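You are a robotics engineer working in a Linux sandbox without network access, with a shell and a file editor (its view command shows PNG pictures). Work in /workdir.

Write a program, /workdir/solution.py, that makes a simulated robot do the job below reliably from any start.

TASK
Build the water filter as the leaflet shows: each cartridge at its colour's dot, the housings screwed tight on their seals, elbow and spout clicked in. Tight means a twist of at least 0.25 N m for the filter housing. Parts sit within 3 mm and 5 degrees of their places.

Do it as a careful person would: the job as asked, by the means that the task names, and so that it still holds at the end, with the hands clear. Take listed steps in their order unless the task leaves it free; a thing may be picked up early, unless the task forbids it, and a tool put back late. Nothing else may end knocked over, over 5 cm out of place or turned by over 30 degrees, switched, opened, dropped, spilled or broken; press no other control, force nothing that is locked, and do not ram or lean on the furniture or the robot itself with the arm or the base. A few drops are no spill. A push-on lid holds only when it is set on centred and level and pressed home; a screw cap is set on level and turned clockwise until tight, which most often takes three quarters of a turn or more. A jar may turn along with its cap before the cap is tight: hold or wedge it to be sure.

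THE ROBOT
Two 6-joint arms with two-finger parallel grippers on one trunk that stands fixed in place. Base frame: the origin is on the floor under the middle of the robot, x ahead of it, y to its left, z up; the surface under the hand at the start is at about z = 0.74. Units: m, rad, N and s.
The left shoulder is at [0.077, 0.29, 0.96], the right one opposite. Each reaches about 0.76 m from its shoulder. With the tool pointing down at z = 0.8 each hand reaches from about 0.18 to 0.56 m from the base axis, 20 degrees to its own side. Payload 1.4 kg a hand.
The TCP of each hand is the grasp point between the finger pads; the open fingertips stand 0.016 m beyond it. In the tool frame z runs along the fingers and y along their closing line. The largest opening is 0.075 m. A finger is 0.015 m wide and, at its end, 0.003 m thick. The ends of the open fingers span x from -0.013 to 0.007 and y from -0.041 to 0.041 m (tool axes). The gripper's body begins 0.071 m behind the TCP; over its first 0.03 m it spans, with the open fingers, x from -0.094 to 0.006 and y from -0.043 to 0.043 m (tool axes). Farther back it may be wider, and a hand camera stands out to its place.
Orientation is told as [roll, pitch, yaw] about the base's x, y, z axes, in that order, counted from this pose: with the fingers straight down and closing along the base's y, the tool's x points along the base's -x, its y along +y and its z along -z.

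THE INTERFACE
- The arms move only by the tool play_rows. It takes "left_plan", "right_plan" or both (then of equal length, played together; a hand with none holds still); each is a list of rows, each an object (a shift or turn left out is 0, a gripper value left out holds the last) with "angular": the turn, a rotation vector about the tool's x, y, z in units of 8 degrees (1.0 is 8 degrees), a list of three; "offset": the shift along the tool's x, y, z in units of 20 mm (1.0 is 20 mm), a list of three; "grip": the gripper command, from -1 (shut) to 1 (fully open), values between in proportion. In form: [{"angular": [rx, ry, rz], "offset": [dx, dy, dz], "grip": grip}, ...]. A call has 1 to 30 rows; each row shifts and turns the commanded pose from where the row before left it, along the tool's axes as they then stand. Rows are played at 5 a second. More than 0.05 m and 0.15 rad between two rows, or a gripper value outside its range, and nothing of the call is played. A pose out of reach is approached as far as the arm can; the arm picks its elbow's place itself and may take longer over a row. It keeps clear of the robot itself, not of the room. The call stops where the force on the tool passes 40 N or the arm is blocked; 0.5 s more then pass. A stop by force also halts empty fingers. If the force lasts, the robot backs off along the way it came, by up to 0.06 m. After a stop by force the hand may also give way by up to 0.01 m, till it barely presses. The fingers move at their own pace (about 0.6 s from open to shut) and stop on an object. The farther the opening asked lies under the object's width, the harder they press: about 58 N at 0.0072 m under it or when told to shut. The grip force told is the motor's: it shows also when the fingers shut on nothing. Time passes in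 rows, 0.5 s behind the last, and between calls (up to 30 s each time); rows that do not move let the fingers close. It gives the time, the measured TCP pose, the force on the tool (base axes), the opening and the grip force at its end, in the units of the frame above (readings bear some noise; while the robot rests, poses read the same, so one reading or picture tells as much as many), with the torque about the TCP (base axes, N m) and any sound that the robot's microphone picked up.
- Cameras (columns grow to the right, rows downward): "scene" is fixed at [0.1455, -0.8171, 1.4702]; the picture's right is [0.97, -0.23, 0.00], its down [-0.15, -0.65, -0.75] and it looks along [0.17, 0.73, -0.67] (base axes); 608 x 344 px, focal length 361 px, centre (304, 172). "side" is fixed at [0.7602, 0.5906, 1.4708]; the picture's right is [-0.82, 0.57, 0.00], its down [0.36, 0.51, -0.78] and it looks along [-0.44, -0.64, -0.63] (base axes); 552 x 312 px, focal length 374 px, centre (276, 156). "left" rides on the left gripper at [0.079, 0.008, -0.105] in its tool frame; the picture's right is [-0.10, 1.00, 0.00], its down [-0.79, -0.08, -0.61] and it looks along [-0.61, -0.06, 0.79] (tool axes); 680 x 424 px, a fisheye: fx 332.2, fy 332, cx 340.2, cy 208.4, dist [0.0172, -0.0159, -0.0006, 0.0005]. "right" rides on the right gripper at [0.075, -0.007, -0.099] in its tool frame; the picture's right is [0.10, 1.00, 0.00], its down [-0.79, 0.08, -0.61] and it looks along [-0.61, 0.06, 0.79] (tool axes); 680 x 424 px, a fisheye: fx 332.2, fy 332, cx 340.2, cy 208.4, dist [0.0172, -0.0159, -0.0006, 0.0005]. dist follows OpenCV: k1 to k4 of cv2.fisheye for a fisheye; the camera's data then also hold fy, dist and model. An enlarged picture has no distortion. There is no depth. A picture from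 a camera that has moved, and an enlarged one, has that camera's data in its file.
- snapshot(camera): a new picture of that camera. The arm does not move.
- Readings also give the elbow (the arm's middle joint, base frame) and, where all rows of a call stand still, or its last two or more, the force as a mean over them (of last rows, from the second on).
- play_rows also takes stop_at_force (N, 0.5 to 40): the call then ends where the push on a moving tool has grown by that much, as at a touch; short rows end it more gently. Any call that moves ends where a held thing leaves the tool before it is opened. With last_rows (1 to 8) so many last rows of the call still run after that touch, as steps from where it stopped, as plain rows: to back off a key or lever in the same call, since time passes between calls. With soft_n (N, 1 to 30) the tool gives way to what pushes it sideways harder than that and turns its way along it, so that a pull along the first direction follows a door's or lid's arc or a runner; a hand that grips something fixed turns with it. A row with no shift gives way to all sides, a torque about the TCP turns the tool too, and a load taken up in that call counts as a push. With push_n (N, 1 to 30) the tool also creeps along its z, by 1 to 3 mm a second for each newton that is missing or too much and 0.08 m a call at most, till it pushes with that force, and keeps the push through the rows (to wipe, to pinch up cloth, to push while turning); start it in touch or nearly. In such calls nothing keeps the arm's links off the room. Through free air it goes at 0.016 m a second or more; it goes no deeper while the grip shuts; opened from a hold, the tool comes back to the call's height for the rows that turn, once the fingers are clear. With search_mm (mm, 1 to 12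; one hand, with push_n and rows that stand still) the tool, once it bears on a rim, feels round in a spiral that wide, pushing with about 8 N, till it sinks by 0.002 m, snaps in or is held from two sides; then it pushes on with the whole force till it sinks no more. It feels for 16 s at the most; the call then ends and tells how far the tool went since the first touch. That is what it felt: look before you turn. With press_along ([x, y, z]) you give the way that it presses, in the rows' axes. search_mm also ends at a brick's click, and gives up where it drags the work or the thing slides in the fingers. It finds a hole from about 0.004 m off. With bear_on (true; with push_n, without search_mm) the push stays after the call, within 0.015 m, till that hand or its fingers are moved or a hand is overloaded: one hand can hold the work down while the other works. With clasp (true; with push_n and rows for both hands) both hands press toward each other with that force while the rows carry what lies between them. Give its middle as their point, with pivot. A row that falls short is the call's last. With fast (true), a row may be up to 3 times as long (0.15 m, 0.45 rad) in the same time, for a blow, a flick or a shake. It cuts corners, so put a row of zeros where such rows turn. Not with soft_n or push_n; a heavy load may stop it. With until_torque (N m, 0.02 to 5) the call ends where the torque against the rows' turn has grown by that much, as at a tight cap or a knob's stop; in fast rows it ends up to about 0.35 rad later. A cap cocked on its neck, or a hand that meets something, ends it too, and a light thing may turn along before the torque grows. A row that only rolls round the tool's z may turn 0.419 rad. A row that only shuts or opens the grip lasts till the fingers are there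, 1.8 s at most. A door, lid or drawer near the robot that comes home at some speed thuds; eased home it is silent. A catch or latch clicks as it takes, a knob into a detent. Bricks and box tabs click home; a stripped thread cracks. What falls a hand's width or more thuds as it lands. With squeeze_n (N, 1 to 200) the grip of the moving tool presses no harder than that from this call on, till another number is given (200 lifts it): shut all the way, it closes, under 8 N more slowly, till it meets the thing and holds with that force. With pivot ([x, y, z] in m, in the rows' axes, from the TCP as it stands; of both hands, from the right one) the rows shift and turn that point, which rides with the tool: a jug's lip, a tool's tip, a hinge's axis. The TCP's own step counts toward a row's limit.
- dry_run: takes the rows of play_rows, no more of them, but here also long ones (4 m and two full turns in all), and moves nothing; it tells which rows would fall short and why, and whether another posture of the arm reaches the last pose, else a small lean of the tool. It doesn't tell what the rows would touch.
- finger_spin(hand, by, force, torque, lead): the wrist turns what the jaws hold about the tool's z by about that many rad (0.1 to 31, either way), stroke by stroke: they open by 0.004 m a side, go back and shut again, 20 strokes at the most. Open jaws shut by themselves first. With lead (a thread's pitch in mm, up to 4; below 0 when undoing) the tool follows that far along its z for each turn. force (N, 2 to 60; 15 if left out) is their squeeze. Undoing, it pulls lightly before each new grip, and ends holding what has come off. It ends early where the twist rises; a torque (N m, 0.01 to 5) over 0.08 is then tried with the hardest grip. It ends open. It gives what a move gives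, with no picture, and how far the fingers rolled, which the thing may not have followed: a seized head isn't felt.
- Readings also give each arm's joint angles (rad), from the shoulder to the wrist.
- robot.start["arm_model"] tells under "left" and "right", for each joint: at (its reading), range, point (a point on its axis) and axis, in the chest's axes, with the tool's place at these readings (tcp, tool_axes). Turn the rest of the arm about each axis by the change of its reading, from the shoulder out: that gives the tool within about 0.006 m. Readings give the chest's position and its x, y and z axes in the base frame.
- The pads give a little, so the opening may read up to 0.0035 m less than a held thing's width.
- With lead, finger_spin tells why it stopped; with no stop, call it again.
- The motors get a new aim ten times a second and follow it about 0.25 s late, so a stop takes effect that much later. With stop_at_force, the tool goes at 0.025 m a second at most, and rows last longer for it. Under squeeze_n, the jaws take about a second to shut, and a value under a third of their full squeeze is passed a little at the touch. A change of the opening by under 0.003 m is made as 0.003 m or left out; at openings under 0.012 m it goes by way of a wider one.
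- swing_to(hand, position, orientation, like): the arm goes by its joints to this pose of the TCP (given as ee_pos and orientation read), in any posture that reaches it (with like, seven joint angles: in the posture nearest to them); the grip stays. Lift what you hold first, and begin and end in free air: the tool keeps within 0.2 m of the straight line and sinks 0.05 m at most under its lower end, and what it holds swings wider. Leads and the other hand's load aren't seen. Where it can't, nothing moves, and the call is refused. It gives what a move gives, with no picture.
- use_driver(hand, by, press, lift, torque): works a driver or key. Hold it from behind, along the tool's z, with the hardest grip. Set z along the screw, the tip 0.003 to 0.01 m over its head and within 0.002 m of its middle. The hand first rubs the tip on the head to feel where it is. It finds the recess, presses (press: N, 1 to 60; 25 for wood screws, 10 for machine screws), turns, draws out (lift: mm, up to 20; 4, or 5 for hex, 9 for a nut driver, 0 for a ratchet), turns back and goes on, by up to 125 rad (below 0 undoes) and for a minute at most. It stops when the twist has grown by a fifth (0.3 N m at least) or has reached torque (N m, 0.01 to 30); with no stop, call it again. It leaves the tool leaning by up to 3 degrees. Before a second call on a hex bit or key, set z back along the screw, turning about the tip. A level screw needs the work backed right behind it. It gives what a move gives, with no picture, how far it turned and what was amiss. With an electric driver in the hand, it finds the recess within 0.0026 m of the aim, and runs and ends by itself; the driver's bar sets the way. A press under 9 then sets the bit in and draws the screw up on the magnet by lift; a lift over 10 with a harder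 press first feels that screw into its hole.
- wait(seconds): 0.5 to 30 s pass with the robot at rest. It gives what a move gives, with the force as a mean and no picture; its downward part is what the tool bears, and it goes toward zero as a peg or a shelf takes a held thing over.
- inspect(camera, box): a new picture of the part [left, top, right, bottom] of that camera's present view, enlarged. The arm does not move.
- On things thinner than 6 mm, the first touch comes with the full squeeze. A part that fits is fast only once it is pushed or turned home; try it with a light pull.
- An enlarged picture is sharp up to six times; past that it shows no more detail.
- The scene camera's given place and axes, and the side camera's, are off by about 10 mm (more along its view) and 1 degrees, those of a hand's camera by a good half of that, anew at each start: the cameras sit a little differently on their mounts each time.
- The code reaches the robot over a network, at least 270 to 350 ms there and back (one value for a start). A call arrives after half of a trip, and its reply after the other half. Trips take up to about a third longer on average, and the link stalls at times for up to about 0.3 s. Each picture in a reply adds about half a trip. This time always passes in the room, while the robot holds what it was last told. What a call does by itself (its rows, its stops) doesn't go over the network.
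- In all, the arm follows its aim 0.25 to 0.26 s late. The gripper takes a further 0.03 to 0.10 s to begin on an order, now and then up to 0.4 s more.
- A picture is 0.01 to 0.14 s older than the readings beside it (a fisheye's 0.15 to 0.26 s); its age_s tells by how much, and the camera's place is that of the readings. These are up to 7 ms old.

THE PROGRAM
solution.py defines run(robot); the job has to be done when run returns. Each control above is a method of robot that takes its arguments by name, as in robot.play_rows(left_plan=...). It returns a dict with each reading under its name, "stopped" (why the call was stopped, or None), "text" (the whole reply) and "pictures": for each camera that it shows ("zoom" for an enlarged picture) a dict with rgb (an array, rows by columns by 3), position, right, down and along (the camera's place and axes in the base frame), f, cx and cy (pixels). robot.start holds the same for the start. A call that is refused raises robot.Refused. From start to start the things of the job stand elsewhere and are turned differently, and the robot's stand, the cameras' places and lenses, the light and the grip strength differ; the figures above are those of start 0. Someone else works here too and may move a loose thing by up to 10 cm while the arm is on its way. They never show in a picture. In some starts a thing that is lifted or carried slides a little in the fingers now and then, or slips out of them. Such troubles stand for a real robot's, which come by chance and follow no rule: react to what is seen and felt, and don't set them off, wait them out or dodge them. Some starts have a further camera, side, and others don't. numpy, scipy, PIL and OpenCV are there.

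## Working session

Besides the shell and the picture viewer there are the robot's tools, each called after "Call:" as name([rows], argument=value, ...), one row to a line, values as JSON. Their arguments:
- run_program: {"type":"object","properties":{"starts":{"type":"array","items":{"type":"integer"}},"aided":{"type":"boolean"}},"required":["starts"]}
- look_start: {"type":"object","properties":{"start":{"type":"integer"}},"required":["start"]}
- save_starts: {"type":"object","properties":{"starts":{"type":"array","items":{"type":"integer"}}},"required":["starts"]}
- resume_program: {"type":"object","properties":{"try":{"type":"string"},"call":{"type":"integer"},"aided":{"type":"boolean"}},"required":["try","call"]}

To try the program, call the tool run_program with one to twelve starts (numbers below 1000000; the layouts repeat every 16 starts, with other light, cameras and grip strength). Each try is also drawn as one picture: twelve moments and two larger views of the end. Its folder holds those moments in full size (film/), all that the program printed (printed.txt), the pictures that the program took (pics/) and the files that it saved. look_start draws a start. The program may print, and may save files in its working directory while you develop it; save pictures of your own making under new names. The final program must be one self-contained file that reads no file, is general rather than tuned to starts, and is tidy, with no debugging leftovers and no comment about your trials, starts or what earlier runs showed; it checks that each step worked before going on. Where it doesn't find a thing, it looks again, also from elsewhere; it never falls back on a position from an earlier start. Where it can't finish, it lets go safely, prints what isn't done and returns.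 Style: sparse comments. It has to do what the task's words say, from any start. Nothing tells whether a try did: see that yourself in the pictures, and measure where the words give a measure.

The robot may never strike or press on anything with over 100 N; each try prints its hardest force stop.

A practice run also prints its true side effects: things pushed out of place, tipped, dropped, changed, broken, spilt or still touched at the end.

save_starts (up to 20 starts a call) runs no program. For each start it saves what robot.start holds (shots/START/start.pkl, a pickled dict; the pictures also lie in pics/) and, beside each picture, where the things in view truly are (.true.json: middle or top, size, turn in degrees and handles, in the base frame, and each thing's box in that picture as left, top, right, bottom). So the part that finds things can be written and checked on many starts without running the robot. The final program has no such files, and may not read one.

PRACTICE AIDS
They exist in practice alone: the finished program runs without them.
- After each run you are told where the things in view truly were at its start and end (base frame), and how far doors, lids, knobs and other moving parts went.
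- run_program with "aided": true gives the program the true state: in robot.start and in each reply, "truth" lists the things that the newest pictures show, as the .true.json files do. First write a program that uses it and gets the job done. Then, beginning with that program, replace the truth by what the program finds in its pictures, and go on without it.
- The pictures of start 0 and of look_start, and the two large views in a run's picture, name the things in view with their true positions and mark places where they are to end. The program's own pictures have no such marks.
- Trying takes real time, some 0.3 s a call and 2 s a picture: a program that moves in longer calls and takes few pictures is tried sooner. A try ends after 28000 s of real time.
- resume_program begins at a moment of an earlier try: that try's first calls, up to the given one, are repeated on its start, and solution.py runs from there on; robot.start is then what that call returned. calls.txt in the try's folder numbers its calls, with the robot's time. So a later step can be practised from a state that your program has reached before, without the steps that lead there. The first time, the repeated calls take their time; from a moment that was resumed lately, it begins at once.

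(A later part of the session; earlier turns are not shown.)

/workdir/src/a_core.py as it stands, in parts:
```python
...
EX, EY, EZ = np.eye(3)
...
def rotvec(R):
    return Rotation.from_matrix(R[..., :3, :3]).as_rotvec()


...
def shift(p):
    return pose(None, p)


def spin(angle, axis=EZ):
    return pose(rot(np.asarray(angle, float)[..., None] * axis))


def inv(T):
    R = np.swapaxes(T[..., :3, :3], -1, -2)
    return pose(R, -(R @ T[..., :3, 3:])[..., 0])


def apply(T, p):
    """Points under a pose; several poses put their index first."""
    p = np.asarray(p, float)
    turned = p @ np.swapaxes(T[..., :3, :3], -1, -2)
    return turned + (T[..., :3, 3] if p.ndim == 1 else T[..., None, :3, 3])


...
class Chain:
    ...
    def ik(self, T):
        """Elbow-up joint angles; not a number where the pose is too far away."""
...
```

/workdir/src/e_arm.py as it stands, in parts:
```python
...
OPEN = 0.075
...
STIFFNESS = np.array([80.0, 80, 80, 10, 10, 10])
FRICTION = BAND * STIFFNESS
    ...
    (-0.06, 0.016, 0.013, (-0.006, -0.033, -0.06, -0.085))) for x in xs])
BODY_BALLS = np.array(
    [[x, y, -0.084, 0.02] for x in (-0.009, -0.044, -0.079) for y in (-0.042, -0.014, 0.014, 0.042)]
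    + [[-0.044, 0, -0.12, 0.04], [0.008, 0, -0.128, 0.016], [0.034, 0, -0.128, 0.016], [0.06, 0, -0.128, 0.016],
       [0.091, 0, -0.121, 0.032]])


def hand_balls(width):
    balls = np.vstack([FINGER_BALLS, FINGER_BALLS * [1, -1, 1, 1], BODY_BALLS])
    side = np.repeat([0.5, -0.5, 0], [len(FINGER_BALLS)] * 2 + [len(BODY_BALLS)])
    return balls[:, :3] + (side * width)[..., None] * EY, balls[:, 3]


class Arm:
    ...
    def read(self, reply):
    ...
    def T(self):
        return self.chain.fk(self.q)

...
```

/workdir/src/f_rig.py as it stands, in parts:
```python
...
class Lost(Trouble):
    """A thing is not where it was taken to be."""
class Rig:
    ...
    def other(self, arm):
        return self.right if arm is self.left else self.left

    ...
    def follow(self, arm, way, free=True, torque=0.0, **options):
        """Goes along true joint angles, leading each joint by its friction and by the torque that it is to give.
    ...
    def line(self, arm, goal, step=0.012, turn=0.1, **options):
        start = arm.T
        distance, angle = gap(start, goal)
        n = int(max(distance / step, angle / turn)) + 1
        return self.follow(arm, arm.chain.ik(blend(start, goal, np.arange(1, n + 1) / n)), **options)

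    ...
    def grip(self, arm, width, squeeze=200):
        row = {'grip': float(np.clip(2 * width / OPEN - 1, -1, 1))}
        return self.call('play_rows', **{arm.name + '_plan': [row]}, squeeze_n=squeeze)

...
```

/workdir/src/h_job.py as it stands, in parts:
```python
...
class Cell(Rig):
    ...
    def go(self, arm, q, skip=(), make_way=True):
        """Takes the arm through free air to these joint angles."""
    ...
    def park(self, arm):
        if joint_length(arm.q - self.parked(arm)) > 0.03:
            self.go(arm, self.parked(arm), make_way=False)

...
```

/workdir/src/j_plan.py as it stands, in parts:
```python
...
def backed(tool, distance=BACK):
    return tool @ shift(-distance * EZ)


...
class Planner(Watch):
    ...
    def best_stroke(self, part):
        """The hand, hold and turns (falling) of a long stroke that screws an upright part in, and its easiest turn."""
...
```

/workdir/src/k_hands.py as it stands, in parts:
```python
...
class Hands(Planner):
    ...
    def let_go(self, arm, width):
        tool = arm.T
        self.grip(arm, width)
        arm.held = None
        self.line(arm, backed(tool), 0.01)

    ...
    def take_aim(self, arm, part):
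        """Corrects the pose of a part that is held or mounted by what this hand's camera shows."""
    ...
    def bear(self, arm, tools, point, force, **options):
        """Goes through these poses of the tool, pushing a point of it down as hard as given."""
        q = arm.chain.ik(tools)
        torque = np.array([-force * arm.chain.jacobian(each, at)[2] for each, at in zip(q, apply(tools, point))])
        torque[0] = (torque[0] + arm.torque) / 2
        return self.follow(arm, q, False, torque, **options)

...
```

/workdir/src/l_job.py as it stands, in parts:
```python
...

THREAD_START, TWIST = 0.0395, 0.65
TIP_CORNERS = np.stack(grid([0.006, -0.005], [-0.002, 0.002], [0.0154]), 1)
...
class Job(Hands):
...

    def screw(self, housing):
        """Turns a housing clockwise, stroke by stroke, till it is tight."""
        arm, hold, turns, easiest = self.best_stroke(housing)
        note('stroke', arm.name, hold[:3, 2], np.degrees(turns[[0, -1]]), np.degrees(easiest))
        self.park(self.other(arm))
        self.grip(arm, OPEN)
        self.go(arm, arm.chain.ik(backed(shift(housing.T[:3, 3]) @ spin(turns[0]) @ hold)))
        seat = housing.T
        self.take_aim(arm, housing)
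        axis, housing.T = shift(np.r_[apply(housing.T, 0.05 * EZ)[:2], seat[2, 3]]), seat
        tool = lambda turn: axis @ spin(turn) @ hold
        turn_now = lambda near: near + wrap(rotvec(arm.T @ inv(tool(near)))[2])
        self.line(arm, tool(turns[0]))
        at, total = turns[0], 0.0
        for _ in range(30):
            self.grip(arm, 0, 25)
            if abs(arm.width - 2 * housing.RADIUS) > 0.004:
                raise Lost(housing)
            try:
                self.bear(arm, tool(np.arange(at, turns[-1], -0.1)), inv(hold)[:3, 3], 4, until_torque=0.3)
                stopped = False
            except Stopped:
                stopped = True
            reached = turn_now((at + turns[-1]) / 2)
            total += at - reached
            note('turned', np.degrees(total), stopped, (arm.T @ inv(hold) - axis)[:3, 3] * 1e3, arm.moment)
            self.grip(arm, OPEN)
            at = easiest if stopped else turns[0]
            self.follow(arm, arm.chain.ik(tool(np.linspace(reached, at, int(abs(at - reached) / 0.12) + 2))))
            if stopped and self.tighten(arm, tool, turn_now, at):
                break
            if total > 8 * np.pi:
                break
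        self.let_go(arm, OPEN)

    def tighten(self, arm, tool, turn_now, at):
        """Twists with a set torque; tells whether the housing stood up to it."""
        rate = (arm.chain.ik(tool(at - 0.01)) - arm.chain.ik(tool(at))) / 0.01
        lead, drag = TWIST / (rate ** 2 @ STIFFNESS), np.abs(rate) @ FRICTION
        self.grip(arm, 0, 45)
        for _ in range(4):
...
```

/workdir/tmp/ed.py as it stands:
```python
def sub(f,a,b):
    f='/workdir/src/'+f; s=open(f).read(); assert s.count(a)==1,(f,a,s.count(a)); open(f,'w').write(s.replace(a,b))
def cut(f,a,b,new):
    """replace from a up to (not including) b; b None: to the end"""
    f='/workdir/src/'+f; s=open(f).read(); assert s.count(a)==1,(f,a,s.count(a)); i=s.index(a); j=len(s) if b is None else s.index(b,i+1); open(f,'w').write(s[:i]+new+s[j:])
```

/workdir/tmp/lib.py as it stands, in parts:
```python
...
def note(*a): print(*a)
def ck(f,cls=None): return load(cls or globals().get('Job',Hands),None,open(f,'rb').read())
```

```bash
cd /workdir
cat tmp/q1.py; python - <<'E'
exec(open('/workdir/tmp/ed.py').read())
cut('l_job.py','    def screw',None,'''    def screw(self, housing):
        """Turns a housing clockwise, stroke by stroke, till it is tight."""
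        arm, hold, turns, easiest = self.best_stroke(housing)
        note('stroke', arm.name, hold[:3, 2], np.degrees(turns[[0, -1]]), np.degrees(easiest))
        self.park(self.other(arm))
        self.grip(arm, OPEN)
        seat = housing.T
        self.go(arm, arm.chain.ik(backed(shift(seat[:3, 3]) @ spin(turns[0]) @ hold)))
        self.take_aim(arm, housing)
        axis, housing.T = shift(np.r_[apply(housing.T, 0.05 * EZ)[:2], seat[2, 3]]), seat
        self.line(arm, axis @ spin(turns[0]) @ hold)
        turn, total, stiff = turns[0], 0.0, False
        for _ in range(40):
            self.grip(arm, 0, 45)
            if abs(arm.width - 2 * housing.RADIUS) > 0.004:
                self.let_go(arm, OPEN)
                raise Lost(housing)
            if stiff and self.tighten(arm, axis) or total > 8 * np.pi:
                break
            turned_by, stiff = self.stroke(arm, axis, turn - turns[-1], THREAD_TURN - total)
            total += turned_by
            note('turned', np.degrees(total), stiff, arm.moment)
            self.grip(arm, OPEN)
            reached, turn = turn - turned_by, easiest if stiff else turns[0]
            back = np.linspace(reached, turn, int(abs(turn - reached) / 0.12) + 2)
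            self.follow(arm, arm.chain.ik(axis @ spin(back) @ hold))
        self.let_go(arm, OPEN)

    def stroke(self, arm, axis, most, slack):
        """Turns the hand clockwise about an axis, slowly once the slack is used up; gives how far, and if it got stiff."""
        grasp, done = inv(axis) @ arm.T, 0.0
        while done < most - 0.05:
            steps = np.arange(1, 8) * (0.1 if done < slack - 0.9 else 0.04)
            steps = done + steps * min(1, (most - done) / steps[-1])
            try:
                self.bear(arm, axis @ spin(-steps) @ grasp, inv(grasp)[:3, 3], 4, until_torque=0.4)
                stiff = self.twisting(arm, axis)[0] > 0.45
            except Stopped:
                stiff = True
            done -= rotvec(arm.T @ inv(axis @ spin(-done) @ grasp))[2]
            if stiff or done < steps[0] - 0.02:
                return done, True
        return done, False

    def twisting(self, arm, axis):
        """The clockwise torque that the joints give beyond their friction, and their rates in that turn."""
        rate = (arm.chain.ik(axis @ spin(-0.01) @ inv(axis) @ arm.T) - arm.q) / 0.01
        return rate @ (STIFFNESS * (arm.aim - arm.reading) - arm.torque) - np.abs(rate) @ FRICTION, rate

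    def tighten(self, arm, axis):
        """Twists with a set torque; tells whether the housing stood up to it."""
        for _ in range(4):
            rate = self.twisting(arm, axis)[1]
            lead = rate * TWIST / (rate ** 2 @ STIFFNESS)
            self.follow(arm, arm.q + lead * np.array([[0.5], [1], [1], [1]]), False)
            note('tighten', self.twisting(arm, axis)[0], arm.moment + np.cross(arm.T[:3, 3] - axis[:3, 3], arm.force))
            if self.twisting(arm, axis)[0] > 0.7 * TWIST:
                return True
        return False
''')
sub('l_job.py',"THREAD_START, TWIST = 0.0395, 0.65","THREAD_START, THREAD_TURN, TWIST = 0.0395, 4 * np.pi, 0.65")
cut('e_arm.py','BODY_BALLS = ','def hand_balls','''BODY_BALLS = np.array(
    [[x, y, -0.082, 0.014] for x in np.linspace(-0.083, -0.005, 5) for y in (-0.032, 0.032)]
    + [[x, y, -0.086, 0.017] for x in (-0.079, -0.044, -0.009) for y in (-0.011, 0.011)]
    + [[-0.044, 0, -0.12, 0.042], [0.008, 0, -0.128, 0.016], [0.034, 0, -0.128, 0.016], [0.06, 0, -0.128, 0.016],
       [0.091, 0, -0.121, 0.032]])


''')
E
cat > tmp/t.py <<'E'
exec(open('tmp/lib.py').read())
ims=[]
c=ck('runs/040_start20/ck0734.pkl')
import glob
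print(sorted(glob.glob('runs/040_start20/pics/*'))[:60:2])
E
python tmp/t.py
```

```text
exec(open('/workdir/tmp/lib.py').read())
def seat(c,p,k):
    B=c.base.T
    if isinstance(p,Seal): return B@shift(SEATS[k]+EZ*0.055)
    if isinstance(p,Cartridge): return B@shift(SEATS[k]+EZ*BOSS_TOP)
    if isinstance(p,Housing): return B@shift(SEATS[k]+EZ*0.034)
    if p is c.elbow: return B@shift(PORTS['elbow']+EZ*(PORT_TOP-STEM_LONG))@spin(np.pi)
    return B@shift(PORTS['spout']+EZ*(PORT_TOP-STEM_LONG))
W=sys.argv[3]
for r in RUNS[int(sys.argv[1]):int(sys.argv[2])]:
    c=offline(r); line=r[-2:]+' B %.2f %.2f %4d'%(*c.base.T[:2,3],np.degrees(np.arctan2(c.base.T[1,0],c.base.T[0,0])))
    t=time.time()
    for w,ps in zip('sched',(c.seals,c.cartridges,c.housings,[c.elbow],[c.spout])):
        if w in W: line+=' |'
        for k,p in enumerate(ps):
            if p.T is None: line+=' ---'; continue
            S=seat(c,p,k)
            if w in W:
              pk=[c.stances(a,p,p.T,p.holds,0.03)[0] for a in c.arms]
              pl=[c.stances(a,p,S,p.holds.moved(p.lean),p.rise)[0] for a in c.arms]
              d=min((a+b).min() for a,b in zip(pk,pl))
              f=lambda x:''.join(n if np.isfinite(v.min()) else '.' for n,v in zip('LR',x))
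              line+=f' {f(pk)}>{f(pl)}'+('%.1f'%d if np.isfinite(d) else ' H ')
            p.T=S if not isinstance(p,Seal) else S@shift(-EZ*.025)
    print(line,round(time.time()-t),flush=True)
['runs/040_start20/pics/642_scene.json', 'runs/040_start20/pics/645_zoom.json', 'runs/040_start20/pics/650_zoom.json', 'runs/040_start20/pics/653_zoom.json', 'runs/040_start20/pics/655_zoom.json', 'runs/040_start20/pics/657_zoom.json', 'runs/040_start20/pics/660_zoom.json', 'runs/040_start20/pics/662_zoom.json', 'runs/040_start20/pics/664_zoom.json', 'runs/040_start20/pics/678_scene.json', 'runs/040_start20/pics/683_zoom.json', 'runs/040_start20/pics/723_scene.json', 'runs/040_start20/pics/724_scene.json', 'runs/040_start20/pics/727_zoom.json', 'runs/040_start20/pics/732_zoom.json', 'runs/040_start20/pics/735_zoom.json', 'runs/040_start20/pics/737_zoom.json', 'runs/040_start20/pics/739_zoom.json', 'runs/040_start20/pics/742_zoom.json', 'runs/040_start20/pics/744_zoom.json', 'runs/040_start20/pics/746_zoom.json', 'runs/040_start20/pics/759_scene.json', 'runs/040_start20/pics/763_zoom.json', 'runs/040_start20/pics/799_scene.json', 'runs/040_start20/pics/800_scene.json']
```

```bash
cd /workdir; wc -l src/*.py; cat mk.sh; ls runs | tail -20
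```

```text
   176 src/a_core.py
    81 src/b_cam.py
   264 src/c_edge.py
    93 src/d_shapes.py
    58 src/dev0.py
    84 src/dev1.py
   251 src/e_arm.py
   238 src/e_parts.py
   129 src/f_rig.py
    88 src/g_cal.py
   183 src/g_map.py
   148 src/h_job.py
   209 src/i_see.py
   137 src/j_plan.py
   143 src/k_hands.py
   166 src/l_job.py
  2448 total
#!/bin/sh
# mk.sh [-c checkpoint.pkl] extra files
cd /workdir
if [ "$1" = "-c" ]; then python -c "import base64,sys;print('STATE=',base64.b64encode(open(sys.argv[1],'rb').read()))" $2 > tmp/state.py; shift; shift; S=tmp/state.py; fi
cat src/[a-z]_*.py $S "$@" > solution.py && python -m py_compile solution.py
022_start20
022_start21
023_start20
024_start20
025_start20
026_start20
027_start20
028_start20
029_start20
030_start20
031_start20
032_start20
033_start20
034_start20
035_start20
036_start20
037_start20
038_start20
039_start20
040_start20
```

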